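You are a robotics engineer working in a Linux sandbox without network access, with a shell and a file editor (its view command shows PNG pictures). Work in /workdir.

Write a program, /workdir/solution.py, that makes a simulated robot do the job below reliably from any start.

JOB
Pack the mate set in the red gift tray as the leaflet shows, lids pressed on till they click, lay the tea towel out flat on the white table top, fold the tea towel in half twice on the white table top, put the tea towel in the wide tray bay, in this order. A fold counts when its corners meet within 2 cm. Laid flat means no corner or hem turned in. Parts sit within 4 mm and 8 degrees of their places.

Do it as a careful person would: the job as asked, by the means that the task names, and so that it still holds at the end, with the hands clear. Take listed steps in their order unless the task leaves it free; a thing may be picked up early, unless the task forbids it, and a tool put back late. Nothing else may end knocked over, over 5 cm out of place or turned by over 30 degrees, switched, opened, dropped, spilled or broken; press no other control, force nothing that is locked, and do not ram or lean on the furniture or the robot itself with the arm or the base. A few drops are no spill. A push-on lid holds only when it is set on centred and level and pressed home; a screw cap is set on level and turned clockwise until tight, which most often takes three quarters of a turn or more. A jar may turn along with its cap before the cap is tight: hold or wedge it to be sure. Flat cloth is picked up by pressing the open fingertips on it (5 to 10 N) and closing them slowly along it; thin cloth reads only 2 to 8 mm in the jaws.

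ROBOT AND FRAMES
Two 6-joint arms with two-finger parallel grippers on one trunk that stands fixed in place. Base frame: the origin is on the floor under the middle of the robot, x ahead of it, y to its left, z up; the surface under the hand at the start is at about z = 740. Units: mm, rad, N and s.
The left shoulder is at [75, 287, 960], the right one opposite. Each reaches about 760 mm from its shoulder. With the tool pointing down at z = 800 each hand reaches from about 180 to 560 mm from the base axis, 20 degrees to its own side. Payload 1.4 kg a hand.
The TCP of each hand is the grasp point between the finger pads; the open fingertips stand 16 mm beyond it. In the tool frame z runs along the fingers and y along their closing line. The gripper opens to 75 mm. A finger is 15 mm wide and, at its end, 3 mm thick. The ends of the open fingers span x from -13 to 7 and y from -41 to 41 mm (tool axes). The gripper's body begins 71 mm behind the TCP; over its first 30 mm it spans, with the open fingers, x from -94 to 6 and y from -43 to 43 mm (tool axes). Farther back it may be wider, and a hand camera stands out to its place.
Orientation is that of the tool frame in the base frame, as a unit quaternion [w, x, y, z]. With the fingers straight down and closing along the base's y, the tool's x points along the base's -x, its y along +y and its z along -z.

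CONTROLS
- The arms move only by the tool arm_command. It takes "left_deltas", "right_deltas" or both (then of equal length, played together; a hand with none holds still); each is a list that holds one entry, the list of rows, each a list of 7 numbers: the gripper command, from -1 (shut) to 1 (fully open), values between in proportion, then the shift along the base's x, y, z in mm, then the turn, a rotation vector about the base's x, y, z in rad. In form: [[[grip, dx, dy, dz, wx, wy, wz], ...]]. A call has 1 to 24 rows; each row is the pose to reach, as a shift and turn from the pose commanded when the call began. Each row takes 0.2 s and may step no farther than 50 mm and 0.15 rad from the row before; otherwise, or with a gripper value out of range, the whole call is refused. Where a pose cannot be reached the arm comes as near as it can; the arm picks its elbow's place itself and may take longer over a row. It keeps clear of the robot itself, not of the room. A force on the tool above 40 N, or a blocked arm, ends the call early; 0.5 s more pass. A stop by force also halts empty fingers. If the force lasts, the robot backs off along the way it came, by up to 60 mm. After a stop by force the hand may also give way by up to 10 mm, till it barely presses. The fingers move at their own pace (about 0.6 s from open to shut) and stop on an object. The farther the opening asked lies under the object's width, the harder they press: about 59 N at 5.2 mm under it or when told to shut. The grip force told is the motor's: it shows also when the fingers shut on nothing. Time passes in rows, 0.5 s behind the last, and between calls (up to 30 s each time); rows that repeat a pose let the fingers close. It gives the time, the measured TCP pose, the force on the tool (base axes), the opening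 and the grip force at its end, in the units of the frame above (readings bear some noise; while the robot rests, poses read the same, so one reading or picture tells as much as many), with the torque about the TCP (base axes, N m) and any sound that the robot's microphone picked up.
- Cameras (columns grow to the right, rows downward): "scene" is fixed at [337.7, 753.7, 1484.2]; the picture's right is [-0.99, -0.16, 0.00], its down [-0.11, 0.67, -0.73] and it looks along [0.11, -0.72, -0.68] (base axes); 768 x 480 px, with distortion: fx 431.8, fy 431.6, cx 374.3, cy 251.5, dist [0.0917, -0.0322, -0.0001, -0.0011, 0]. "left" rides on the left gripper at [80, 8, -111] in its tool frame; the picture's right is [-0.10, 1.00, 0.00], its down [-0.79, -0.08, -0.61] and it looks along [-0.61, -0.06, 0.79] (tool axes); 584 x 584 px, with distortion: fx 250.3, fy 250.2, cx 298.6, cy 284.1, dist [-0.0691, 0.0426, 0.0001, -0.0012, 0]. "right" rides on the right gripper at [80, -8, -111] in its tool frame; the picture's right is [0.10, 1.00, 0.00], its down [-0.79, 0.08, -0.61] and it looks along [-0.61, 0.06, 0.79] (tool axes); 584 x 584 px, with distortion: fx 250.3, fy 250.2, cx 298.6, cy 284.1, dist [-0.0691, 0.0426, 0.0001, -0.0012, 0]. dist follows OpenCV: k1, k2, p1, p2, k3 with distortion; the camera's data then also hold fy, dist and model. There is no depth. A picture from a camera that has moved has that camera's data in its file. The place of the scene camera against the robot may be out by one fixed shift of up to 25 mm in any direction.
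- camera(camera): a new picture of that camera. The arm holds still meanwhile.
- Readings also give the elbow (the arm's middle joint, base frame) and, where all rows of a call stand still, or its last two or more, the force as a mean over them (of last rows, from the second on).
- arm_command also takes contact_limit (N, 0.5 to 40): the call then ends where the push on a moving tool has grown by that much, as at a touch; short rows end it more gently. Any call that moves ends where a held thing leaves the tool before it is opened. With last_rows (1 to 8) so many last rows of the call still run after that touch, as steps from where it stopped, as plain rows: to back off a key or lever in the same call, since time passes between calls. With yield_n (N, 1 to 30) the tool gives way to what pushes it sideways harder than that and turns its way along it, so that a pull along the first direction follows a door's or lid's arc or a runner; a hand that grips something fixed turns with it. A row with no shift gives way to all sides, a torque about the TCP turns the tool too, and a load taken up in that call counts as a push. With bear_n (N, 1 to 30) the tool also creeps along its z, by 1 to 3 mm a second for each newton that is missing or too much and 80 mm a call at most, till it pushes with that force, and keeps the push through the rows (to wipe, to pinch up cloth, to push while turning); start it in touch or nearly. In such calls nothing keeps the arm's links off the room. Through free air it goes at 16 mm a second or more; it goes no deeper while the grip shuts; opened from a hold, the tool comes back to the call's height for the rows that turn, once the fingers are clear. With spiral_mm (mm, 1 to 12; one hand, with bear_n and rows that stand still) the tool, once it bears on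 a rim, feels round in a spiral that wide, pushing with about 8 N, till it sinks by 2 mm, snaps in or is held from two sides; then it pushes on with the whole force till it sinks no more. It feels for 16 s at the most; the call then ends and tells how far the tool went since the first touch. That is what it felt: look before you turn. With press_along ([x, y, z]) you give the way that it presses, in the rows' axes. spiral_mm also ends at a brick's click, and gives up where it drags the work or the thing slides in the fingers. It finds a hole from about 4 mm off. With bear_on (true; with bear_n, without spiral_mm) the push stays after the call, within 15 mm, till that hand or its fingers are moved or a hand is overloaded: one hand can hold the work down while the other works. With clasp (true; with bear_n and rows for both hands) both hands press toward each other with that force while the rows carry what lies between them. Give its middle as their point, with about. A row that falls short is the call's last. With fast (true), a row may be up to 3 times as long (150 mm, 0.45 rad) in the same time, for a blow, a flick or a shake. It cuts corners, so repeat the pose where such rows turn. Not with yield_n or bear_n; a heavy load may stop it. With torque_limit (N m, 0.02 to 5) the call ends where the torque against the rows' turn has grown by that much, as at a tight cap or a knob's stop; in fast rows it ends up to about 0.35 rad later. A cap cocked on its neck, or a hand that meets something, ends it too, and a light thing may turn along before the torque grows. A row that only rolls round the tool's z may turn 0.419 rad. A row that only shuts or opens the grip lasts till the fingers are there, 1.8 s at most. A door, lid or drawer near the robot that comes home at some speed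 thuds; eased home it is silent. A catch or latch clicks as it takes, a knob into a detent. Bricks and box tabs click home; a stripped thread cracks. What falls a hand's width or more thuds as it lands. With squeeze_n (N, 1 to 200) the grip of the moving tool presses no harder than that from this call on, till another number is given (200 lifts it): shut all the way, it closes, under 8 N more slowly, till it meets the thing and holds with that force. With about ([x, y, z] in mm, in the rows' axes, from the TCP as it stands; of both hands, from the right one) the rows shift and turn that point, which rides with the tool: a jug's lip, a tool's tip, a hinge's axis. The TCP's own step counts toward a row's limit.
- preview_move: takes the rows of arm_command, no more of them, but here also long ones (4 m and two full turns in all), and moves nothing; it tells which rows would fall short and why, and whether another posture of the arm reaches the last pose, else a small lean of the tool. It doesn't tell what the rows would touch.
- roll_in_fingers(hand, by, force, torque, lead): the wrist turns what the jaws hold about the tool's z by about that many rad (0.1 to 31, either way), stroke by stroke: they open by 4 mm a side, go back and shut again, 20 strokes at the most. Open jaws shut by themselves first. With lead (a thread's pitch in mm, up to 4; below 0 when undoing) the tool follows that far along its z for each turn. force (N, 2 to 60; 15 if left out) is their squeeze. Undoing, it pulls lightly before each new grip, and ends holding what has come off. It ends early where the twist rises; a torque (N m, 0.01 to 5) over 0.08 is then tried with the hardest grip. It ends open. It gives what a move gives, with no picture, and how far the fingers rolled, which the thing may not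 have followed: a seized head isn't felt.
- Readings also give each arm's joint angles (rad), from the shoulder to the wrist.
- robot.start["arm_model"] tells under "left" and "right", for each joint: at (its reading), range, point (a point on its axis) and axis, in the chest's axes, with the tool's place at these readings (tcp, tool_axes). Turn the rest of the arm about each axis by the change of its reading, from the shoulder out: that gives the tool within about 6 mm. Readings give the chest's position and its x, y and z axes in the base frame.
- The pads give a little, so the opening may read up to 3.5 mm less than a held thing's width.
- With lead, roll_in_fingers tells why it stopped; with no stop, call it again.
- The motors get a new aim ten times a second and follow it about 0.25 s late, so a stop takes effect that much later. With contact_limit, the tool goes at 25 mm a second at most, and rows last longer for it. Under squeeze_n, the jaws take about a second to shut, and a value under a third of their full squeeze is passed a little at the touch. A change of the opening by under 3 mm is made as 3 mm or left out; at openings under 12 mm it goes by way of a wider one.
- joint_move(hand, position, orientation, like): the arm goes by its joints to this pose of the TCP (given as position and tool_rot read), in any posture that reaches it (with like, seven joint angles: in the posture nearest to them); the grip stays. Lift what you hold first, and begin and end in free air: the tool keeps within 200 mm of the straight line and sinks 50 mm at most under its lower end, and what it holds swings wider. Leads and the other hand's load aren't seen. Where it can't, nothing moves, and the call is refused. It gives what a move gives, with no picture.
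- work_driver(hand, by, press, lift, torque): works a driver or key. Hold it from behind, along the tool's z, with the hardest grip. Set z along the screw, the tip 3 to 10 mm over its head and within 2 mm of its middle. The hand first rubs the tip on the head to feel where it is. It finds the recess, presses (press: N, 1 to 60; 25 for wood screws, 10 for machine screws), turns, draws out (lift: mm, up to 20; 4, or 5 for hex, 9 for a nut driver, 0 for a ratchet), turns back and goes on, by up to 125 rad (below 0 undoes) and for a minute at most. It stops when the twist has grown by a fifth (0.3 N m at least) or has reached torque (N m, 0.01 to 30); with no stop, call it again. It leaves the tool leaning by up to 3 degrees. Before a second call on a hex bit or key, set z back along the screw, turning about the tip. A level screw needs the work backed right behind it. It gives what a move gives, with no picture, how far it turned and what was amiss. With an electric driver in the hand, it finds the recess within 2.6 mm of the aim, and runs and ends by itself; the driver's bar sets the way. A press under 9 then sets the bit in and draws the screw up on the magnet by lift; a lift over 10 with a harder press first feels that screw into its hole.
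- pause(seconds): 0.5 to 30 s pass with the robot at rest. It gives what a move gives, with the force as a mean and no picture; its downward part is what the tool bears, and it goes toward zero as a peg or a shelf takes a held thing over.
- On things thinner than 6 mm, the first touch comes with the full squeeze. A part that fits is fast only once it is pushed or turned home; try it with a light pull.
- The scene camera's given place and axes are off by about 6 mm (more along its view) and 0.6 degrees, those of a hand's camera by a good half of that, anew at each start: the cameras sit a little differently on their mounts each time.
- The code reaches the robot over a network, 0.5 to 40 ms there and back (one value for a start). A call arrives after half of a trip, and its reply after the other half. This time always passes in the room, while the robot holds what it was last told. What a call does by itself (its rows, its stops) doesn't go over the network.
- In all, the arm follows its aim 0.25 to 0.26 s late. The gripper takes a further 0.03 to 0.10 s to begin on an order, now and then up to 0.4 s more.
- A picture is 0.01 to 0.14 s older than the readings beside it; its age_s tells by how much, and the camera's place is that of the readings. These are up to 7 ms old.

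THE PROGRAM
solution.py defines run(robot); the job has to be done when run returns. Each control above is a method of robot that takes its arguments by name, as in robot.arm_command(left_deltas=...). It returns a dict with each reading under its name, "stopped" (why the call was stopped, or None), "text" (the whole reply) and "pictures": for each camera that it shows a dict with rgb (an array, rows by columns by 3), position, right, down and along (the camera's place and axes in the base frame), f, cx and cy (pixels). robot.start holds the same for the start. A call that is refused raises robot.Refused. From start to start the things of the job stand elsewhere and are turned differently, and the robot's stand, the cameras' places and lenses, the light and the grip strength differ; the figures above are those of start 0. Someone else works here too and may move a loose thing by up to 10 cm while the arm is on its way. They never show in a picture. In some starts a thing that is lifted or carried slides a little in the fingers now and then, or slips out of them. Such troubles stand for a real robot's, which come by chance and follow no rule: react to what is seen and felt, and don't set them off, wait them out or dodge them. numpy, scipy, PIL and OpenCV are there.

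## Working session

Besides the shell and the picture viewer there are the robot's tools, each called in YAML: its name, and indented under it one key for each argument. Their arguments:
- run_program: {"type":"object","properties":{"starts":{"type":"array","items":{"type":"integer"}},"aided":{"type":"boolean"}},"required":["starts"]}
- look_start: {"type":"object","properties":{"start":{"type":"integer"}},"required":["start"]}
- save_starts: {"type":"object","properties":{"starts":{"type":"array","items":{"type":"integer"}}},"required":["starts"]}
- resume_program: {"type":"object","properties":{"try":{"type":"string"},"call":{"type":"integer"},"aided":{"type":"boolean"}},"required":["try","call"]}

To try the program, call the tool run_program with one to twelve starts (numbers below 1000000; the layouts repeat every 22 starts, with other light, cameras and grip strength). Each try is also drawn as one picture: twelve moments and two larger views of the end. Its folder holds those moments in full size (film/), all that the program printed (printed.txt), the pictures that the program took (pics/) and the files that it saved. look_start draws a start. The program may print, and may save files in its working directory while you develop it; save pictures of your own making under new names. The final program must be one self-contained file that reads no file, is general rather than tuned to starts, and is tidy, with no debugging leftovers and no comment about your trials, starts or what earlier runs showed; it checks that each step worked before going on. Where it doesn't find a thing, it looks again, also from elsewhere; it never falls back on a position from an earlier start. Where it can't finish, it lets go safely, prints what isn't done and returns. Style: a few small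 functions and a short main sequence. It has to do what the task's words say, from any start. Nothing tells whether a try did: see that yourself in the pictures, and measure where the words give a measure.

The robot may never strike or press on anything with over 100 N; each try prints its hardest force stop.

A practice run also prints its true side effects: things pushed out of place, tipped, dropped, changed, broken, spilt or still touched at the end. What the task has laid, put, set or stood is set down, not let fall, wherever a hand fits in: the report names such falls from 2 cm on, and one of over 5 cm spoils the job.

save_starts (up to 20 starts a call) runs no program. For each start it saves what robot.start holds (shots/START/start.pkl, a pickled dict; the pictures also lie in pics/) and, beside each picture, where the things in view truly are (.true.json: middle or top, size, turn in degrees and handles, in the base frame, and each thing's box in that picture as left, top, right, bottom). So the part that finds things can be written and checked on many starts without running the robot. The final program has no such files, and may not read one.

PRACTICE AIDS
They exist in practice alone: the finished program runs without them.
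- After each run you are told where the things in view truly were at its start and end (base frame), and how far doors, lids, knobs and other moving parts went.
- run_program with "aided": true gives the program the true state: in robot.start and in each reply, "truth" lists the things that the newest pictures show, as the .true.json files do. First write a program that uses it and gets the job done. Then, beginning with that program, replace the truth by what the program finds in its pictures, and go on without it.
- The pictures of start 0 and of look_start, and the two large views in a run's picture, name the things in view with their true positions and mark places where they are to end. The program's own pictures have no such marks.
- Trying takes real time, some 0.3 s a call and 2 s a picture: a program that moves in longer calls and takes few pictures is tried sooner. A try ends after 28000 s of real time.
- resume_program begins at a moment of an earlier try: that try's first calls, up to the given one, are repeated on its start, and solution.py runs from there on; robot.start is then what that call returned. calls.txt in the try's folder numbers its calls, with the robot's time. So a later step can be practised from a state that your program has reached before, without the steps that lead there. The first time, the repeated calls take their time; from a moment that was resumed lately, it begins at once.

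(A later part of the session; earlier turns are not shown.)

run_program:
  starts: [36,37,38,39,40,41,42,43,44,45,46,47]
  aided: true

```text
start 36: the program ran to its end; ended at 345 s after 194 calls; force stops 0; side effects: none; picture: runs/049_start36/film.png
truly, at the start (base frame, mm): green yerba tin middle [600.0, -295.0, 789.0], turned -90.0 degrees; pink sugar tin middle [600.0, -375.0, 789.0], turned -90.0 degrees; orange coffee tin middle [623.0, -177.0, 789.0], turned 111.0 degrees; wooden mate cup middle [622.0, -505.0, 785.0], turned 90.0 degrees; steel drinking straw middle [517.0, -509.0, 770.0], turned -90.0 degrees; green tin lid middle [518.0, -215.0, 754.0], turned -90.0 degrees; pink tin lid middle [518.0, -295.0, 754.0], turned -90.0 degrees; orange tin lid middle [518.0, -375.0, 754.0], turned -90.0 degrees; tea towel middle [384.0, 158.0, 764.0], its own corners [[360.0, 144.0, 741.0], [515.0, 209.0, 741.0], [450.0, 127.0, 741.0], [225.0, 108.0, 741.0]], 20% lying open; white table top top [520.0, -90.0, 740.0], turned -90.0 degrees; wide tray bay top [310.0, -301.0, 745.0], turned -90.0 degrees; red gift tray middle [310.0, -390.0, 757.0], turned -90.0 degrees; mate set board middle [560.0, -390.0, 758.0], turned -90.0 degrees
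truly, at the end (base frame, mm): green yerba tin middle [600.0, -295.0, 789.0], turned -90.0 degrees; pink sugar tin middle [600.0, -375.0, 789.0], turned -90.0 degrees; orange coffee tin middle [623.0, -177.0, 789.0], turned 111.0 degrees; wooden mate cup middle [622.0, -505.0, 785.0], turned 90.0 degrees; steel drinking straw middle [517.0, -509.0, 770.0], turned -90.0 degrees; green tin lid middle [518.0, -215.0, 754.0], turned -90.0 degrees; pink tin lid middle [518.0, -295.0, 754.0], turned -90.0 degrees; orange tin lid middle [518.0, -375.0, 754.0], turned -90.0 degrees; tea towel middle [269.0, 205.0, 749.0], its own corners [[265.0, 387.0, 742.0], [461.0, 84.0, 742.0], [160.0, -52.0, 741.0], [315.0, 383.0, 741.0]], 46% lying open; white table top top [520.0, -90.0, 740.0], turned -90.0 degrees; wide tray bay top [310.0, -301.0, 745.0], turned -90.0 degrees; red gift tray middle [310.0, -390.0, 757.0], turned -90.0 degrees; mate set board middle [560.0, -390.0, 758.0], turned -90.0 degrees
^^^^^^^^^
  File "solution.py", line 1127, in spread
    raise Trouble("the towel does not lie flat")
<run_path>.Trouble: the towel does not lie flat

start 37: the program ran to its end; ended at 481 s after 275 calls; force stops 0; side effects: none; picture: runs/049_start37/film.png
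truly, at the start (base frame, mm): green yerba tin middle [600.0, -295.0, 789.0], turned -90.0 degrees; pink sugar tin middle [600.0, -375.0, 789.0], turned -90.0 degrees; orange coffee tin middle [600.0, -215.0, 789.0], turned -90.0 degrees; wooden mate cup middle [582.0, -500.0, 785.0], turned -41.0 degrees; steel drinking straw middle [518.0, -509.0, 770.0], turned -90.0 degrees; green tin lid middle [518.0, -215.0, 754.0], turned -90.0 degrees; pink tin lid middle [518.0, -295.0, 754.0], turned -90.0 degrees; orange tin lid middle [518.0, -375.0, 754.0], turned -90.0 degrees; tea towel middle [364.0, 148.0, 765.0], its own corners [[352.0, 121.0, 741.0], [492.0, 196.0, 741.0], [435.0, 105.0, 748.0], [263.0, 59.0, 741.0]], 17% lying open; white table top top [520.0, -90.0, 740.0], turned -90.0 degrees; wide tray bay top [310.0, -301.0, 745.0], turned -90.0 degrees; red gift tray middle [310.0, -390.0, 757.0], turned -90.0 degrees; mate set board middle [560.0, -390.0, 758.0], turned -90.0 degrees
truly, at the end (base frame, mm): green yerba tin middle [600.0, -295.0, 789.0], turned -90.0 degrees; pink sugar tin middle [600.0, -375.0, 789.0], turned -90.0 degrees; orange coffee tin middle [600.0, -215.0, 789.0], turned -90.0 degrees; wooden mate cup middle [582.0, -500.0, 785.0], turned -41.0 degrees; steel drinking straw middle [518.0, -509.0, 770.0], turned -90.0 degrees; green tin lid middle [518.0, -215.0, 754.0], turned -90.0 degrees; pink tin lid middle [518.0, -295.0, 754.0], turned -90.0 degrees; orange tin lid middle [518.0, -375.0, 754.0], turned -90.0 degrees; tea towel middle [343.0, 171.0, 742.0], its own corners [[474.0, 432.0, 741.0], [545.0, -39.0, 742.0], [193.0, -73.0, 741.0], [233.0, 388.0, 748.0]], 88% lying open; white table top top [520.0, -90.0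, 740.0], turned -90.0 degrees; wide tray bay top [310.0, -301.0, 745.0], turned -90.0 degrees; red gift tray middle [310.0, -390.0, 757.0], turned -90.0 degrees; mate set board middle [560.0, -390.0, 758.0], turned -90.0 degrees
^^^^^^^^^
  File "solution.py", line 1127, in spread
    raise Trouble("the towel does not lie flat")
<run_path>.Trouble: the towel does not lie flat

start 38: the program ran to its end; ended at 408 s after 230 calls; force stops 0; side effects: order table is still touched; mate towel is still touched; picture: runs/049_start38/film.png
truly, at the start (base frame, mm): green yerba tin middle [609.0, -250.0, 789.0], turned -163.0 degrees; pink sugar tin middle [600.0, -375.0, 789.0], turned -90.0 degrees; orange coffee tin middle [621.0, -161.0, 787.0], turned -3.0 degrees; wooden mate cup middle [583.0, -549.0, 785.0], turned 60.0 degrees; steel drinking straw middle [517.0, -510.0, 770.0], turned -90.0 degrees; green tin lid middle [541.0, -169.0, 753.0], turned -95.0 degrees; pink tin lid middle [518.0, -295.0, 754.0], turned -90.0 degrees; orange tin lid middle [594.0, -463.0, 754.0], turned -94.0 degrees; tea towel middle [387.0, 150.0, 763.0], its own corners [[362.0, 140.0, 741.0], [528.0, 122.0, 741.0], [423.0, 69.0, 741.0], [240.0, 147.0, 741.0]], 18% lying open; white table top top [520.0, -90.0, 740.0], turned -90.0 degrees; wide tray bay top [310.0, -301.0, 745.0], turned -90.0 degrees; red gift tray middle [310.0, -390.0, 757.0], turned -90.0 degrees; mate set board middle [560.0, -390.0, 758.0], turned -90.0 degrees; mate set leaflet middle [703.0, 101.0, 873.0], turned -88.0 degrees
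truly, at the end (base frame, mm): green yerba tin middle [609.0, -250.0, 789.0], turned -163.0 degrees; pink sugar tin middle [600.0, -375.0, 789.0], turned -90.0 degrees; orange coffee tin middle [621.0, -161.0, 787.0], turned -3.0 degrees; wooden mate cup middle [583.0, -549.0, 785.0], turned 60.0 degrees; steel drinking straw middle [517.0, -510.0, 770.0], turned -90.0 degrees; green tin lid middle [541.0, -169.0, 753.0], turned -95.0 degrees; pink tin lid middle [518.0, -295.0, 754.0], turned -90.0 degrees; orange tin lid middle [594.0, -463.0, 754.0], turned -94.0 degrees; tea towel middle [360.0, 415.0, 744.0], its own corners [[260.0, 316.0, 745.0], [254.0, 320.0, 743.0], [254.0, 320.0, 741.0], [263.0, 320.0, 747.0]], 26% lying open; white table top top [520.0, -90.0, 740.0], turned -90.0 degrees; wide tray bay top [310.0, -301.0, 745.0], turned -90.0 degrees; red gift tray middle [310.0, -390.0, 757.0], turned -90.0 degrees; mate set board middle [560.0, -390.0, 758.0], turned -90.0 degrees
overhang
    raise Trouble("the towel's overhanging edge could not be gripped")
<run_path>.Trouble: the towel's overhanging edge could not be gripped

start 39: the program ran to its end; ended at 514 s after 305 calls; force stops 0; side effects: none; picture: runs/049_start39/film.png
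truly, at the start (base frame, mm): green yerba tin middle [600.0, -295.0, 789.0], turned -90.0 degrees; pink sugar tin middle [600.0, -375.0, 789.0], turned -90.0 degrees; orange coffee tin middle [637.0, -181.0, 789.0], turned 86.0 degrees; wooden mate cup middle [632.0, -545.0, 785.0], turned 55.0 degrees; steel drinking straw middle [517.0, -509.0, 770.0], turned -90.0 degrees; green tin lid middle [518.0, -215.0, 754.0], turned -90.0 degrees; pink tin lid middle [518.0, -295.0, 754.0], turned -90.0 degrees; orange tin lid middle [518.0, -375.0, 754.0], turned -90.0 degrees; tea towel middle [343.0, 123.0, 765.0], its own corners [[323.0, 103.0, 741.0], [481.0, 156.0, 741.0], [406.0, 61.0, 746.0], [201.0, 79.0, 741.0]], 18% lying open; white table top top [520.0, -90.0, 740.0], turned -90.0 degrees; wide tray bay top [310.0, -301.0, 745.0], turned -90.0 degrees; red gift tray middle [310.0, -390.0, 757.0], turned -90.0 degrees; mate set board middle [560.0, -390.0, 758.0], turned -90.0 degrees
truly, at the end (base frame, mm): green yerba tin middle [600.0, -295.0, 789.0], turned -90.0 degrees; pink sugar tin middle [600.0, -375.0, 789.0], turned -90.0 degrees; orange coffee tin middle [637.0, -181.0, 789.0], turned 86.0 degrees; wooden mate cup middle [632.0, -545.0, 785.0], turned 55.0 degrees; steel drinking straw middle [517.0, -509.0, 770.0], turned -90.0 degrees; green tin lid middle [518.0, -215.0, 754.0], turned -90.0 degrees; pink tin lid middle [518.0, -295.0, 754.0], turned -90.0 degrees; orange tin lid middle [518.0, -375.0, 754.0], turned -90.0 degrees; tea towel middle [281.0, 185.0, 746.0], its own corners [[524.0, 136.0, 747.0], [199.0, -8.0, 753.0], [316.0, 193.0, 741.0], [292.0, 308.0, 741.0]], 59% lying open; white table top top [520.0, -90.0,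 740.0], turned -90.0 degrees; wide tray bay top [310.0, -301.0, 745.0], turned -90.0 degrees; red gift tray middle [310.0, -390.0, 757.0], turned -90.0 degrees; mate set board middle [560.0, -390.0, 758.0], turned -90.0 degrees
^^^^^^^^^
  File "solution.py", line 1127, in spread
    raise Trouble("the towel does not lie flat")
<run_path>.Trouble: the towel does not lie flat

start 40: the program ran to its end; ended at 361 s after 209 calls; force stops 0; side effects: none; picture: runs/049_start40/film.png
truly, at the start (base frame, mm): green yerba tin middle [631.0, -288.0, 789.0], turned 2.0 degrees; pink sugar tin middle [630.0, -375.0, 789.0], turned -144.0 degrees; orange coffee tin middle [608.0, -165.0, 788.0], turned -22.0 degrees; wooden mate cup middle [604.0, -465.0, 785.0], turned -90.0 degrees; steel drinking straw middle [522.0, -510.0, 770.0], turned -90.0 degrees; green tin lid middle [522.0, -185.0, 754.0], turned -22.0 degrees; pink tin lid middle [520.0, -378.0, 754.0], turned -94.0 degrees; orange tin lid middle [599.0, -547.0, 754.0], turned -131.0 degrees; tea towel middle [344.0, 97.0, 764.0], its own corners [[326.0, 92.0, 741.0], [481.0, 84.0, 741.0], [393.0, 19.0, 750.0], [201.0, 87.0, 741.0]], 19% lying open; white table top top [520.0, -90.0, 740.0], turned -90.0 degrees; wide tray bay top [310.0, -301.0, 745.0], turned -90.0 degrees; red gift tray middle [310.0, -390.0, 757.0], turned -90.0 degrees; mate set board middle [564.0, -390.0, 758.0], turned -90.0 degrees
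truly, at the end (base frame, mm): green yerba tin middle [631.0, -288.0, 789.0], turned 2.0 degrees; pink sugar tin middle [630.0, -375.0, 789.0], turned -144.0 degrees; orange coffee tin middle [608.0, -165.0, 788.0], turned -22.0 degrees; wooden mate cup middle [604.0, -465.0, 785.0], turned -90.0 degrees; steel drinking straw middle [522.0, -510.0, 770.0], turned -90.0 degrees; green tin lid middle [522.0, -185.0, 754.0], turned -22.0 degrees; pink tin lid middle [520.0, -378.0, 754.0], turned -94.0 degrees; orange tin lid middle [599.0, -547.0, 754.0], turned -131.0 degrees; tea towel middle [301.0, -275.0, 763.0], its own corners [[422.0, -289.0, 753.0], [426.0, -288.0, 750.0], [419.0, -294.0, 746.0], [417.0, -281.0, 758.0]], 21% lying open; white table top top [520.0, -90.0, 740.0], turned -90.0 degrees; wide tray bay top [310.0, -301.0, 745.0], turned -90.0 degrees; red gift tray middle [310.0, -390.0, 757.0], turned -90.0 degrees; mate set board middle [564.0, -390.0, 758.0], turned -90.0 degrees

start 41: the program ran to its end; ended at 326 s after 189 calls; force stops 0; side effects: order table is still touched; mate towel is still touched; picture: runs/049_start41/film.png
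truly, at the start (base frame, mm): green yerba tin middle [600.0, -295.0, 789.0], turned -90.0 degrees; pink sugar tin middle [651.0, -376.0, 787.0], turned 154.0 degrees; orange coffee tin middle [619.0, -163.0, 787.0], turned 173.0 degrees; wooden mate cup middle [651.0, -550.0, 784.0], turned 120.0 degrees; steel drinking straw middle [517.0, -510.0, 770.0], turned -90.0 degrees; green tin lid middle [525.0, -184.0, 754.0], turned 175.0 degrees; pink tin lid middle [518.0, -295.0, 754.0], turned -90.0 degrees; orange tin lid middle [518.0, -375.0, 754.0], turned -90.0 degrees; tea towel middle [408.0, 121.0, 766.0], its own corners [[377.0, 106.0, 741.0], [541.0, 91.0, 741.0], [456.0, 37.0, 741.0], [258.0, 129.0, 741.0]], 18% lying open; white table top top [520.0, -90.0, 740.0], turned -90.0 degrees; wide tray bay top [310.0, -301.0, 745.0], turned -90.0 degrees; red gift tray middle [310.0, -390.0, 757.0], turned -90.0 degrees; mate set board middle [560.0, -390.0, 758.0], turned -90.0 degrees; mate set leaflet middle [727.0, 102.0, 873.0], turned -83.0 degrees
truly, at the end (base frame, mm): green yerba tin middle [600.0, -295.0, 789.0], turned -90.0 degrees; pink sugar tin middle [651.0, -376.0, 787.0], turned 154.0 degrees; orange coffee tin middle [619.0, -163.0, 787.0], turned 173.0 degrees; wooden mate cup middle [651.0, -550.0, 784.0], turned 120.0 degrees; steel drinking straw middle [517.0, -510.0, 770.0], turned -90.0 degrees; green tin lid middle [525.0, -184.0, 754.0], turned 175.0 degrees; pink tin lid middle [518.0, -295.0, 754.0], turned -90.0 degrees; orange tin lid middle [518.0, -375.0, 754.0], turned -90.0 degrees; tea towel middle [319.0, 436.0, 745.0], its own corners [[469.0, 463.0, 743.0], [446.0, 449.0, 741.0], [438.0, 478.0, 741.0], [468.0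, 435.0, 741.0]], 27% lying open; white table top top [520.0, -90.0, 740.0], turned -90.0 degrees; wide tray bay top [310.0, -301.0, 745.0], turned -90.0 degrees; red gift tray middle [310.0, -390.0, 757.0], turned -90.0 degrees; mate set board middle [560.0, -390.0, 758.0], turned -90.0 degrees; yellow t-shirt middle [783.0, 380.0, 772.0], its own corners (two of the hem, then the upper outer ends) [[704.0, 375.0, 741.0], [776.0, 383.0, 741.0], [832.0, 281.0, 741.0], [728.0, 456.0, 741.0]], the middle of its top edge [867.0, 357.0, 745.0], 21% lying open; purple glitter tube middle [550.0, 445.0, 339.0], turned -90.0 degrees
overhang
    raise Trouble("the towel's overhanging edge could not be gripped")
<run_path>.Trouble: the towel's overhanging edge could not be gripped

start 42: the program ran to its end; ended at 532 s after 302 calls; force stops 0; side effects: order table is still touched; mate towel is still touched; picture: runs/049_start42/film.png
truly, at the start (base frame, mm): green yerba tin middle [600.0, -295.0, 789.0], turned -90.0 degrees; pink sugar tin middle [634.0, -407.0, 789.0], turned 28.0 degrees; orange coffee tin middle [593.0, -190.0, 789.0], turned -80.0 degrees; wooden mate cup middle [633.0, -484.0, 785.0], turned 2.0 degrees; steel drinking straw middle [517.0, -509.0, 770.0], turned -90.0 degrees; green tin lid middle [518.0, -215.0, 754.0], turned -90.0 degrees; pink tin lid middle [518.0, -295.0, 754.0], turned -90.0 degrees; orange tin lid middle [518.0, -375.0, 754.0], turned -90.0 degrees; tea towel middle [397.0, 107.0, 767.0], its own corners [[381.0, 80.0, 741.0], [517.0, 152.0, 741.0], [456.0, 56.0, 746.0], [271.0, 38.0, 741.0]], 16% lying open; white table top top [520.0, -90.0, 740.0], turned -90.0 degrees; wide tray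 bay top [310.0, -301.0, 745.0], turned -90.0 degrees; red gift tray middle [310.0, -390.0, 757.0], turned -90.0 degrees; mate set board middle [560.0, -390.0, 758.0], turned -90.0 degrees
truly, at the end (base frame, mm): green yerba tin middle [600.0, -295.0, 789.0], turned -90.0 degrees; pink sugar tin middle [634.0, -407.0, 789.0], turned 28.0 degrees; orange coffee tin middle [593.0, -190.0, 789.0], turned -80.0 degrees; wooden mate cup middle [633.0, -484.0, 785.0], turned 2.0 degrees; steel drinking straw middle [517.0, -509.0, 770.0], turned -90.0 degrees; green tin lid middle [518.0, -215.0, 754.0], turned -90.0 degrees; pink tin lid middle [518.0, -295.0, 754.0], turned -90.0 degrees; orange tin lid middle [518.0, -375.0, 754.0], turned -90.0 degrees; tea towel middle [331.0, 437.0, 746.0], its own corners [[228.0, 322.0, 744.0], [240.0, 347.0, 766.0], [234.0, 356.0, 764.0], [254.0, 353.0, 748.0]], 27% lying open; white table top top [520.0, -90.0, 740.0], turned -90.0 degrees; wide tray bay top [310.0, -301.0, 745.0], turned -90.0 degrees; red gift tray middle [310.0, -390.0, 757.0], turned -90.0 degrees; mate set board middle [560.0, -390.0, 758.0], turned -90.0 degrees
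overhang
    raise Trouble("the towel's overhanging edge could not be gripped")
<run_path>.Trouble: the towel's overhanging edge could not be gripped

start 43: the program ran to its end; ended at 388 s after 229 calls; force stops 0; side effects: order table is still touched; mate towel is still touched; picture: runs/049_start43/film.png
truly, at the start (base frame, mm): green yerba tin middle [629.0, -301.0, 789.0], turned -98.0 degrees; pink sugar tin middle [655.0, -388.0, 787.0], turned 154.0 degrees; orange coffee tin middle [610.0, -222.0, 789.0], turned -101.0 degrees; wooden mate cup middle [615.0, -492.0, 785.0], turned -33.0 degrees; steel drinking straw middle [517.0, -509.0, 770.0], turned -90.0 degrees; green tin lid middle [520.0, -167.0, 753.0], turned 124.0 degrees; pink tin lid middle [518.0, -295.0, 754.0], turned -90.0 degrees; orange tin lid middle [518.0, -375.0, 754.0], turned -90.0 degrees; tea towel middle [337.0, 114.0, 765.0], its own corners [[315.0, 97.0, 741.0], [477.0, 128.0, 741.0], [404.0, 51.0, 741.0], [199.0, 60.0, 741.0]], 19% lying open; white table top top [520.0, -90.0, 740.0], turned -90.0 degrees; wide tray bay top [310.0, -301.0, 745.0], turned -90.0 degrees; red gift tray middle [310.0, -390.0, 757.0], turned -90.0 degrees; mate set board middle [560.0, -390.0, 758.0], turned -90.0 degrees
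truly, at the end (base frame, mm): green yerba tin middle [629.0, -301.0, 789.0], turned -98.0 degrees; pink sugar tin middle [655.0, -388.0, 787.0], turned 154.0 degrees; orange coffee tin middle [610.0, -222.0, 789.0], turned -101.0 degrees; wooden mate cup middle [615.0, -492.0, 785.0], turned -33.0 degrees; steel drinking straw middle [517.0, -509.0, 770.0], turned -90.0 degrees; green tin lid middle [520.0, -167.0, 753.0], turned 124.0 degrees; pink tin lid middle [518.0, -295.0, 754.0], turned -90.0 degrees; orange tin lid middle [518.0, -375.0, 754.0], turned -90.0 degrees; tea towel middle [351.0, 429.0, 748.0], its own corners [[428.0, 400.0, 770.0], [227.0, 327.0, 744.0], [230.0, 322.0, 741.0], [255.0, 341.0, 746.0]], 26% lying open; white table top top [520.0, -90.0, 740.0], turned -90.0 degrees; wide tray bay top [310.0, -301.0, 745.0], turned -90.0 degrees; red gift tray middle [310.0, -390.0, 757.0], turned -90.0 degrees; mate set board middle [560.0, -390.0, 758.0], turned -90.0 degrees
overhang
    raise Trouble("the towel's overhanging edge could not be gripped")
<run_path>.Trouble: the towel's overhanging edge could not be gripped

start 44: the program ran to its end; ended at 324 s after 201 calls; force stops 0; side effects: order table is still touched; mate towel is still touched; picture: runs/049_start44/film.png
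truly, at the start (base frame, mm): green yerba tin middle [650.0, -295.0, 789.0], turned -90.0 degrees; pink sugar tin middle [650.0, -375.0, 789.0], turned -90.0 degrees; orange coffee tin middle [650.0, -215.0, 789.0], turned -90.0 degrees; wooden mate cup middle [675.0, -500.0, 785.0], turned 43.0 degrees; steel drinking straw middle [567.0, -509.0, 770.0], turned -90.0 degrees; green tin lid middle [568.0, -215.0, 754.0], turned -90.0 degrees; pink tin lid middle [568.0, -295.0, 754.0], turned -90.0 degrees; orange tin lid middle [568.0, -375.0, 754.0], turned -90.0 degrees; tea towel middle [382.0, 142.0, 766.0], its own corners [[357.0, 121.0, 741.0], [512.0, 183.0, 741.0], [450.0, 93.0, 749.0], [258.0, 61.0, 741.0]], 17% lying open; white table top top [570.0, -90.0, 740.0], turned -90.0 degrees; wide tray bay top [360.0, -301.0, 745.0], turned -90.0 degrees; red gift tray middle [360.0, -390.0, 757.0], turned -90.0 degrees; mate set board middle [610.0, -390.0, 758.0], turned -90.0 degrees
truly, at the end (base frame, mm): green yerba tin middle [650.0, -295.0, 789.0], turned -90.0 degrees; pink sugar tin middle [650.0, -375.0, 789.0], turned -90.0 degrees; orange coffee tin middle [650.0, -215.0, 789.0], turned -90.0 degrees; wooden mate cup middle [675.0, -500.0, 785.0], turned 43.0 degrees; steel drinking straw middle [567.0, -509.0, 770.0], turned -90.0 degrees; green tin lid middle [568.0, -215.0, 754.0], turned -90.0 degrees; pink tin lid middle [568.0, -295.0, 754.0], turned -90.0 degrees; orange tin lid middle [568.0, -375.0, 754.0], turned -90.0 degrees; tea towel middle [302.0, 466.0, 739.0], its own corners [[438.0, 441.0, 745.0], [438.0, 430.0, 743.0], [441.0, 431.0, 741.0], [432.0, 446.0, 751.0]], 24% lying open; white table top top [570.0, -90.0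, 740.0], turned -90.0 degrees; wide tray bay top [360.0, -301.0, 745.0], turned -90.0 degrees; red gift tray middle [360.0, -390.0, 757.0], turned -90.0 degrees; mate set board middle [610.0, -390.0, 758.0], turned -90.0 degrees
overhang
    raise Trouble("the towel's overhanging edge could not be gripped")
<run_path>.Trouble: the towel's overhanging edge could not be gripped

start 45: the program ran to its end; ended at 575 s after 323 calls; force stops 0; side effects: none; picture: runs/049_start45/film.png
truly, at the start (base frame, mm): green yerba tin middle [655.0, -243.0, 787.0], turned -5.0 degrees; pink sugar tin middle [600.0, -325.0, 789.0], turned -90.0 degrees; orange coffee tin middle [634.0, -424.0, 789.0], turned -105.0 degrees; wooden mate cup middle [594.0, -520.0, 785.0], turned 111.0 degrees; steel drinking straw middle [518.0, -459.0, 770.0], turned -90.0 degrees; green tin lid middle [518.0, -165.0, 754.0], turned -90.0 degrees; pink tin lid middle [518.0, -245.0, 754.0], turned -90.0 degrees; orange tin lid middle [518.0, -325.0, 754.0], turned -90.0 degrees; tea towel middle [335.0, 210.0, 766.0], its own corners [[324.0, 186.0, 741.0], [462.0, 234.0, 741.0], [404.0, 150.0, 759.0], [213.0, 160.0, 741.0]], 16% lying open; white table top top [520.0, -40.0, 740.0], turned -90.0 degrees; wide tray bay top [310.0, -251.0, 745.0], turned -90.0 degrees; red gift tray middle [310.0, -340.0, 757.0], turned -90.0 degrees; mate set board middle [560.0, -340.0, 758.0], turned -90.0 degrees; mate set leaflet middle [704.0, 138.0, 873.0], turned -105.0 degrees
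truly, at the end (base frame, mm): green yerba tin middle [655.0, -243.0, 787.0], turned -5.0 degrees; pink sugar tin middle [600.0, -325.0, 789.0], turned -90.0 degrees; orange coffee tin middle [634.0, -424.0, 789.0], turned -105.0 degrees; wooden mate cup middle [594.0, -520.0, 785.0], turned 111.0 degrees; steel drinking straw middle [518.0, -459.0, 770.0], turned -90.0 degrees; green tin lid middle [518.0, -165.0, 754.0], turned -90.0 degrees; pink tin lid middle [518.0, -245.0, 754.0], turned -90.0 degrees; orange tin lid middle [518.0, -325.0, 754.0], turned -90.0 degrees; tea towel middle [477.0, 207.0, 745.0], its own corners [[560.0, 481.0, 776.0], [337.0, 164.0, 773.0], [578.0, -33.0, 759.0], [295.0, 275.0, 741.0]], 50% lying open; white table top top [520.0, -40.0, 740.0], turned -90.0 degrees; wide tray bay top [310.0, -251.0, 745.0], turned -90.0 degrees; red gift tray middle [310.0, -340.0, 757.0], turned -90.0 degrees; mate set board middle [560.0, -340.0, 758.0], turned -90.0 degrees
^^^^^^^^^
  File "solution.py", line 1127, in spread
    raise Trouble("the towel does not lie flat")
<run_path>.Trouble: the towel does not lie flat

start 46: the program ran to its end; ended at 406 s after 224 calls; force stops 0; side effects: order table is still touched; mate towel is still touched; picture: runs/049_start46/film.png
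truly, at the start (base frame, mm): green yerba tin middle [600.0, -245.0, 789.0], turned -90.0 degrees; pink sugar tin middle [617.0, -336.0, 789.0], turned -146.0 degrees; orange coffee tin middle [602.0, -134.0, 789.0], turned 124.0 degrees; wooden mate cup middle [633.0, -499.0, 785.0], turned -156.0 degrees; steel drinking straw middle [517.0, -459.0, 770.0], turned -90.0 degrees; green tin lid middle [518.0, -165.0, 754.0], turned -90.0 degrees; pink tin lid middle [518.0, -245.0, 754.0], turned -90.0 degrees; orange tin lid middle [518.0, -325.0, 754.0], turned -90.0 degrees; tea towel middle [377.0, 155.0, 764.0], its own corners [[360.0, 144.0, 741.0], [521.0, 132.0, 741.0], [421.0, 77.0, 741.0], [236.0, 141.0, 741.0]], 18% lying open; white table top top [520.0, -40.0, 740.0], turned -90.0 degrees; wide tray bay top [310.0, -251.0, 745.0], turned -90.0 degrees; red gift tray middle [310.0, -340.0, 757.0], turned -90.0 degrees; mate set board middle [560.0, -340.0, 758.0], turned -90.0 degrees; mate set leaflet middle [736.0, 167.0, 873.0], turned -82.0 degrees
truly, at the end (base frame, mm): green yerba tin middle [600.0, -245.0, 789.0], turned -90.0 degrees; pink sugar tin middle [617.0, -336.0, 789.0], turned -146.0 degrees; orange coffee tin middle [600.0, -136.0, 789.0], turned 131.0 degrees; wooden mate cup middle [633.0, -499.0, 785.0], turned -156.0 degrees; steel drinking straw middle [517.0, -460.0, 770.0], turned -90.0 degrees; green tin lid middle [518.0, -165.0, 754.0], turned -90.0 degrees; pink tin lid middle [518.0, -245.0, 754.0], turned -90.0 degrees; orange tin lid middle [518.0, -325.0, 754.0], turned -90.0 degrees; tea towel middle [350.0, 457.0, 744.0], its own corners [[251.0, 370.0, 748.0], [235.0, 373.0, 747.0], [227.0, 372.0, 741.0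], [309.0, 442.0, 745.0]], 26% lying open; white table top top [520.0, -40.0, 740.0], turned -90.0 degrees; wide tray bay top [310.0, -251.0, 745.0], turned -90.0 degrees; red gift tray middle [310.0, -340.0, 757.0], turned -90.0 degrees; mate set board middle [560.0, -340.0, 758.0], turned -90.0 degrees; purple glitter tube middle [550.0, 495.0, 339.0], turned -90.0 degrees; yellow t-shirt middle [783.0, 430.0, 772.0], its own corners (two of the hem, then the upper outer ends) [[704.0, 425.0, 741.0], [776.0, 433.0, 741.0], [832.0, 331.0, 741.0], [728.0, 506.0, 741.0]], the middle of its top edge [867.0, 407.0, 745.0], 21% lying open
overhang
    raise Trouble("the towel's overhanging edge could not be gripped")
<run_path>.Trouble: the towel's overhanging edge could not be gripped

start 47: the program ran to its end; ended at 238 s after 151 calls; force stops 0; side effects: none; picture: runs/049_start47/film.png
truly, at the start (base frame, mm): green yerba tin middle [656.0, -364.0, 787.0], turned 65.0 degrees; pink sugar tin middle [577.0, -576.0, 789.0], turned 74.0 degrees; orange coffee tin middle [618.0, -161.0, 787.0], turned 132.0 degrees; wooden mate cup middle [600.0, -465.0, 785.0], turned -90.0 degrees; steel drinking straw middle [517.0, -510.0, 770.0], turned -90.0 degrees; green tin lid middle [518.0, -215.0, 754.0], turned -90.0 degrees; pink tin lid middle [518.0, -295.0, 754.0], turned -90.0 degrees; orange tin lid middle [518.0, -375.0, 754.0], turned -90.0 degrees; tea towel middle [360.0, 95.0, 769.0], its own corners [[335.0, 73.0, 741.0], [496.0, 90.0, 741.0], [413.0, 27.0, 782.0], [222.0, 47.0, 741.0]], 17% lying open; white table top top [520.0, -90.0, 740.0], turned -90.0 degrees; wide tray bay top [310.0, -301.0, 745.0], turned -90.0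 degrees; red gift tray middle [310.0, -390.0, 757.0], turned -90.0 degrees; mate set board middle [560.0, -390.0, 758.0], turned -90.0 degrees
truly, at the end (base frame, mm): green yerba tin middle [656.0, -364.0, 787.0], turned 65.0 degrees; pink sugar tin middle [577.0, -576.0, 789.0], turned 74.0 degrees; orange coffee tin middle [618.0, -161.0, 787.0], turned 132.0 degrees; wooden mate cup middle [600.0, -465.0, 785.0], turned -90.0 degrees; steel drinking straw middle [517.0, -510.0, 770.0], turned -90.0 degrees; green tin lid middle [518.0, -215.0, 754.0], turned -90.0 degrees; pink tin lid middle [518.0, -295.0, 754.0], turned -90.0 degrees; orange tin lid middle [518.0, -375.0, 754.0], turned -90.0 degrees; tea towel middle [404.0, 146.0, 742.0], its own corners [[562.0, 397.0, 741.0], [555.0, -56.0, 741.0], [261.0, -103.0, 743.0], [212.0, 365.0, 741.0]], 96% lying open; white table top top [520.0, -90.0, 740.0], turned -90.0 degrees; wide tray bay top [310.0, -301.0, 745.0], turned -90.0 degrees; mate set leaflet middle [782.0, -24.0, 873.0], turned -88.0 degrees; mate set board middle [560.0, -390.0, 758.0], turned -90.0 degrees
, line 1164, in first_fold
    raise Trouble("the towel's corners could not be pinched")
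<run_path>.Trouble: the towel's corners could not be pinched
```

```bash
cd /workdir && cat src/core.py
```

```text
"""Packs the mate set in the gift tray, then spreads, folds and packs the tea towel."""
from itertools import product

import cv2
import numpy as np
from scipy.cluster.hierarchy import fclusterdata
from scipy.interpolate import CubicSpline
from scipy.ndimage import map_coordinates
from scipy.optimize import least_squares
from scipy.spatial.distance import cdist, pdist
from scipy.spatial.transform import Rotation

TABLE = 740.0
UP = np.array([0.0, 0.0, 1.0])
DOWN = np.diag([-1.0, 1.0, -1.0])


class Trouble(Exception):
    """A step could not be done."""


# ---------------------------------------------------------------- geometry

def turn(rotvec):
    return cv2.Rodrigues(np.asarray(rotvec, float))[0]


def turn_vector(matrix):
    return Rotation.from_matrix(matrix).as_rotvec()


def about(axis, angle):
    return turn(np.eye(3)[axis] * angle)


def unit(v):
    v = np.asarray(v, float)
    return v / (np.linalg.norm(v, axis=-1, keepdims=True) + 1e-9)


def length(v):
    return np.linalg.norm(v, axis=-1)


def at(point, z):
    return np.array([point[0], point[1], z], float)


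def heading(v):
    return np.degrees(np.arctan2(v[1], v[0]))


def toward(degrees):
    return np.array([np.cos(np.radians(degrees)), np.sin(np.radians(degrees)), 0.0])


def wrap(degrees, period=360):
    return (degrees + period / 2) % period - period / 2


def placed(pose, points):
    """Points of a thing's own frame, for the thing at this pose. A pose is a point and a frame."""
    return pose[0] + np.asarray(points, float) @ pose[1].T


def joined(first, second):
    return placed(first, second[0]), first[1] @ second[1]


def undone(pose):
    return -pose[0] @ pose[1], pose[1].T


def camera_pose(picture):
    left, _, right = np.linalg.svd(np.transpose([picture["right"], picture["down"], picture["along"]]))
    return np.array(picture["position"], float), left @ right


def facing(yaw, tilt=0.0):
    """Fingers down, camera looking toward `yaw`, fingertips swung forward by `tilt` degrees."""
    return about(2, np.radians(yaw)) @ about(1, -np.radians(tilt)) @ DOWN


# ---------------------------------------------------------------- arms

JOINT_LOW = np.array([-2.4, -1.35, 0.62, -1.45, -1.4, -1.96])
JOINT_HIGH = np.array([2.4, 1.95, 2.75, 1.45, 1.4, 1.96])
STIFFNESS = np.array([50.0, 75, 80, 10, 5, 5]) * 1000  # N mm per rad
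LEANS = sorted(product(range(-48, 100, 3), range(-30, 31, 10), range(-90, 91, 15)), key=lambda angles: np.abs(angles) @ [1, 1.4, 2.5])
HAND_BALLS = np.array([(x, side * y, z, radius) for side in (1, -1) for x, y, z, radius in (
    (4, 35, 12, 4), (-4, 35, 12, 4), (2, 37, -3, 4), (-14, 37, -3, 4), (0, 40, -22, 7), (-26, 40, -22, 7),
    (-4, 46, -42, 10), (-38, 46, -42, 10), (-10, 30, -84, 17), (-45, 30, -84, 17), (-80, 30, -84, 17),
    (-20, 50, -115, 25), (-70, 50, -115, 25), (80, 14, -120, 28), (35, 0, -125, 25), (60, 0, -70, 6), (42, 0, -35, 6))])


def forward(q):
    """Pose of the TCP, from the foot of the arm, at the joint angles q."""
    frame = about(2, q[0])
    point = frame @ [20, 0, 0]
    for angle, link in ((q[1], [0, 0, 264]), (q[2] - np.pi / 2, [245, 0, 60]), (q[3] - np.pi / 2, [0, 0, -74])):
        frame = frame @ about(1, angle)
        point = point + frame @ link
    frame = frame @ about(0, q[4]) @ about(2, -q[5])
    return point + frame @ [-44, 0, -166], frame @ DOWN


def inverse(point, frame):
    """Joint angles for a pose of the TCP; beyond its reach the arm is taken as stretched."""
    wrist = point - frame @ [44, 0, 166]
    swing = np.arctan2(wrist[1], wrist[0])
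    local = about(2, -swing) @ frame
    pitch = np.arctan2(local[0, 2], -local[2, 2])
    out = np.hypot(wrist[0], wrist[1]) - 20 - 74 * np.sin(pitch)
    up = wrist[2] + 74 * np.cos(pitch)
    upper, fore = 264, np.hypot(245, 60)
    bend = np.arccos(np.clip((out ** 2 + up ** 2 - upper ** 2 - fore ** 2) / (2 * upper * fore), -1, 1))
    shoulder = np.arctan2(out, up) - np.arctan2(fore * np.sin(bend), upper + fore * np.cos(bend))
    elbow = bend + np.arctan2(60, 245)
    return np.array([swing, shoulder, elbow, np.pi - pitch - shoulder - elbow,
                     np.arcsin(np.clip(local[1, 2], -1, 1)), np.arctan2(local[1, 0], local[1, 1])])


def friction(q):
    """How far each joint stays behind its command."""
    return np.radians([0.22, max(0.52, 0.0018 * (length(forward(q)[0][:2]) - 40)), 0.48, 0.43, 0.33, 0.33])


def give(q):
    """How far each joint gives way to a push of 1 N from below."""
    return np.array([forward(q + step)[0][2] - forward(q)[0][2] for step in np.eye(6) * 0.001]) * 1000 / STIFFNESS


def off_base(pose):
    """How far the hand stays from the robot's base plate, which overhangs the table."""
    x, y, z = placed(pose, HAND_BALLS[:, :3]).T
    return (length(np.maximum(np.c_[x - 163, np.abs(y) - 475, np.abs(z - 877) - 42], 0)) - HAND_BALLS[:, 3]).min()


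class Arm:
    """One arm. Its poses are true ones: the readings, corrected by what its camera has seen."""

    def __init__(self, robot, name):
        self.robot, self.name = robot, name
        self.side = 1 if name == "left" else -1
        self.foot = np.array([60.0, 300.0 * self.side, 960.0])
        self.errors = np.zeros(12)  # joint offsets, shift of the foot, turn of the camera
        self.lens_shift = np.zeros(3)
        self.white = np.full(3, 190.0)
        self.lag = self.lead = self.strain = np.zeros(6)
        self.read(robot.start)
        self.gap = self.opening
        self.mount = joined(undone(self.pose()), camera_pose(robot.start["pictures"][name]))

    def read(self, reply):
        w, x, y, z = reply[self.name + "_tool_rot"]
        self.q = inverse(reply[self.name + "_position"] - self.foot, Rotation.from_quat([x, y, z, w]).as_matrix())
        self.opening, self.grip = reply[self.name + "_opening"], reply[self.name + "_grasp_force"]
        self.force = np.array(reply[self.name + "_wrist_force"], float)

    def pose(self, q=None, errors=None):
        errors = self.errors if errors is None else errors
        point, frame = forward((self.q if q is None else q) + errors[:6])
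        return point + self.foot + errors[6:9], frame

    def eye(self, q=None, errors=None):
        """The true pose of the hand's camera."""
        errors = self.errors if errors is None else errors
        return joined(self.pose(q, errors), (self.mount[0] + self.lens_shift, self.mount[1] @ turn(errors[9:])))

    @property
    def point(self):
        return self.pose()[0]

    @property
    def frame(self):
        return self.pose()[1]

    def joints(self, point, frame):
        return inverse(point - self.foot - self.errors[6:9], frame) - self.errors[:6]

    def reaches(self, point, frame, margin=0.0):
        q = self.joints(point, frame)
        return bool(np.all(q > JOINT_LOW + margin) and np.all(q < JOINT_HIGH - margin))

    def bearing(self, point):
        return heading(np.asarray(point)[:2] - self.foot[:2])

    def leaned(self, point, frame):
        """The frame, swung outward, sideways or round just far enough for the arm to reach the point."""
        axes = np.radians([toward(self.bearing(point) - 90), toward(self.bearing(point))])
        for least, (*lean, spin) in product((0, -15), LEANS):
            swung = turn(lean @ axes) @ about(2, np.radians(spin)) @ frame
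            if self.reaches(point, swung) and off_base((point, swung)) > least:
                return swung
        raise Trouble(f"the {self.name} hand cannot reach {np.round(point)}")

    def commands(self, poses, pushes):
        """Joint angles to command for these true poses and downward pushes, each joint led by its friction."""
        q, lag, result = self.q + self.strain, self.lag - self.strain, []
        for pose, push in zip(poses, pushes):
            goal = self.joints(*pose)
            self.strain = -push * give(goal) if push else np.zeros(6)
            lag = np.clip(lag + 8 * (goal + self.strain - q), -friction(goal), friction(goal))
            q = goal + self.strain
            result.append(q + lag)
        self.lead = lag
        return result

    def follow(self, reply, command, touching):
        """Takes in a reply and keeps track of how far the command leads each joint."""
        self.read(reply)
        self.lag, band = command - self.q, friction(self.q)
        if reply["stopped"] or not touching:
            self.lag = np.where(np.abs(self.lead) > 0.95 * band, self.lead, np.clip(self.lag, -band, band))
            self.strain = np.zeros(6)


def between(start, end, share):
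    """The pose that lies this share of the way from one pose to another."""
    return (start[0] + (end[0] - start[0]) * share,
            turn(turn_vector(end[1] @ start[1].T) * share) @ start[1])


def in_rows(paths, step):
    """Cuts paths of equally many poses into rows that are no longer than `step`."""
    here = {arm: arm.pose() for arm in paths}
    rows = {arm: [] for arm in paths}
    for index in range(len(next(iter(paths.values())))):
        count = max(max(length(path[index][0] - here[arm][0]) / step,
                        length(turn_vector(path[index][1] @ here[arm][1].T)) / 0.1) for arm, path in paths.items())
        count = max(1, int(np.ceil(count)))
        for arm, path in paths.items():
            for k in range(1, count + 1):
                point, frame = between(here[arm], path[index], k / count)
                rows[arm].append((point, frame if arm.reaches(point, frame, -0.05) else arm.leaned(point, frame)))
            here[arm] = path[index]
    return rows


def play(rows, gaps=None, pushes=None, **options):
    """Sends rows of true poses, optionally with finger gaps and downward pushes, in as many calls as it takes."""
    count = len(next(iter(rows.values())))
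    touching, pushes = pushes is not None, np.zeros(count) + (0 if pushes is None else pushes)
    for first in range(0, count, 24):
        deltas, last = {}, {}
        for arm, poses in rows.items():
            origin = previous = forward(arm.q + arm.lag)
            deltas[arm.name + "_deltas"] = [lines := []]
            for k, command in enumerate(arm.commands(poses[first:first + 24], pushes[first:])):
                pose = forward(command)
                size = max(length(pose[0] - previous[0]) / 49, length(turn_vector(pose[1] @ previous[1].T)) / 0.145)
                previous = pose = between(previous, pose, 1 / max(size / (3 if options.get("fast") else 1), 1))
                arm.gap = gaps[arm][first + k] if gaps and arm in gaps else arm.gap
                lines.append([float(v) for v in (np.clip(arm.gap / 37.5 - 1, -1, 1), *(pose[0] - origin[0]),
                                                 *turn_vector(pose[1] @ origin[1].T))])
            last[arm] = inverse(*previous)
        reply = arm.robot.arm_command(**deltas, **options)
        for arm in rows:
            arm.follow(reply, last[arm], touching)
        note(reply, rows, first, options)  #D
        if reply["stopped"]:
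            break
    return reply


def travel(paths, step=35.0, within=8.0, **options):
    """Moves one or both hands along their paths, and makes up for a miss at the end."""
    for _ in range(4):
        reply = play({arm: rows + rows[-1:] for arm, rows in in_rows(paths, step).items()}, **options)
        paths = {arm: path[-1:] for arm, path in paths.items()}
        if reply["stopped"] or all(length(arm.point - path[0][0]) < within for arm, path in paths.items()):
            break
    return reply


def move(arm, point, frame=None, **options):
    return travel({arm: [(np.asarray(point, float), arm.frame if frame is None else frame)]}, **options)


def fingers(gaps, rows=3, **options):
    """Takes the fingers of one or both hands to these gaps while the hands hold still."""
    return play({arm: [arm.pose()] * (rows + 1) for arm in gaps},
                {arm: [*np.linspace(arm.gap, gap, rows + 1)[1:], gap] for arm, gap in gaps.items()}, **options)


def ease(*arms):
    """Takes the push off hands that press on something."""
    return play({arm: [arm.pose()] * 4 for arm in arms}, pushes=0)
```

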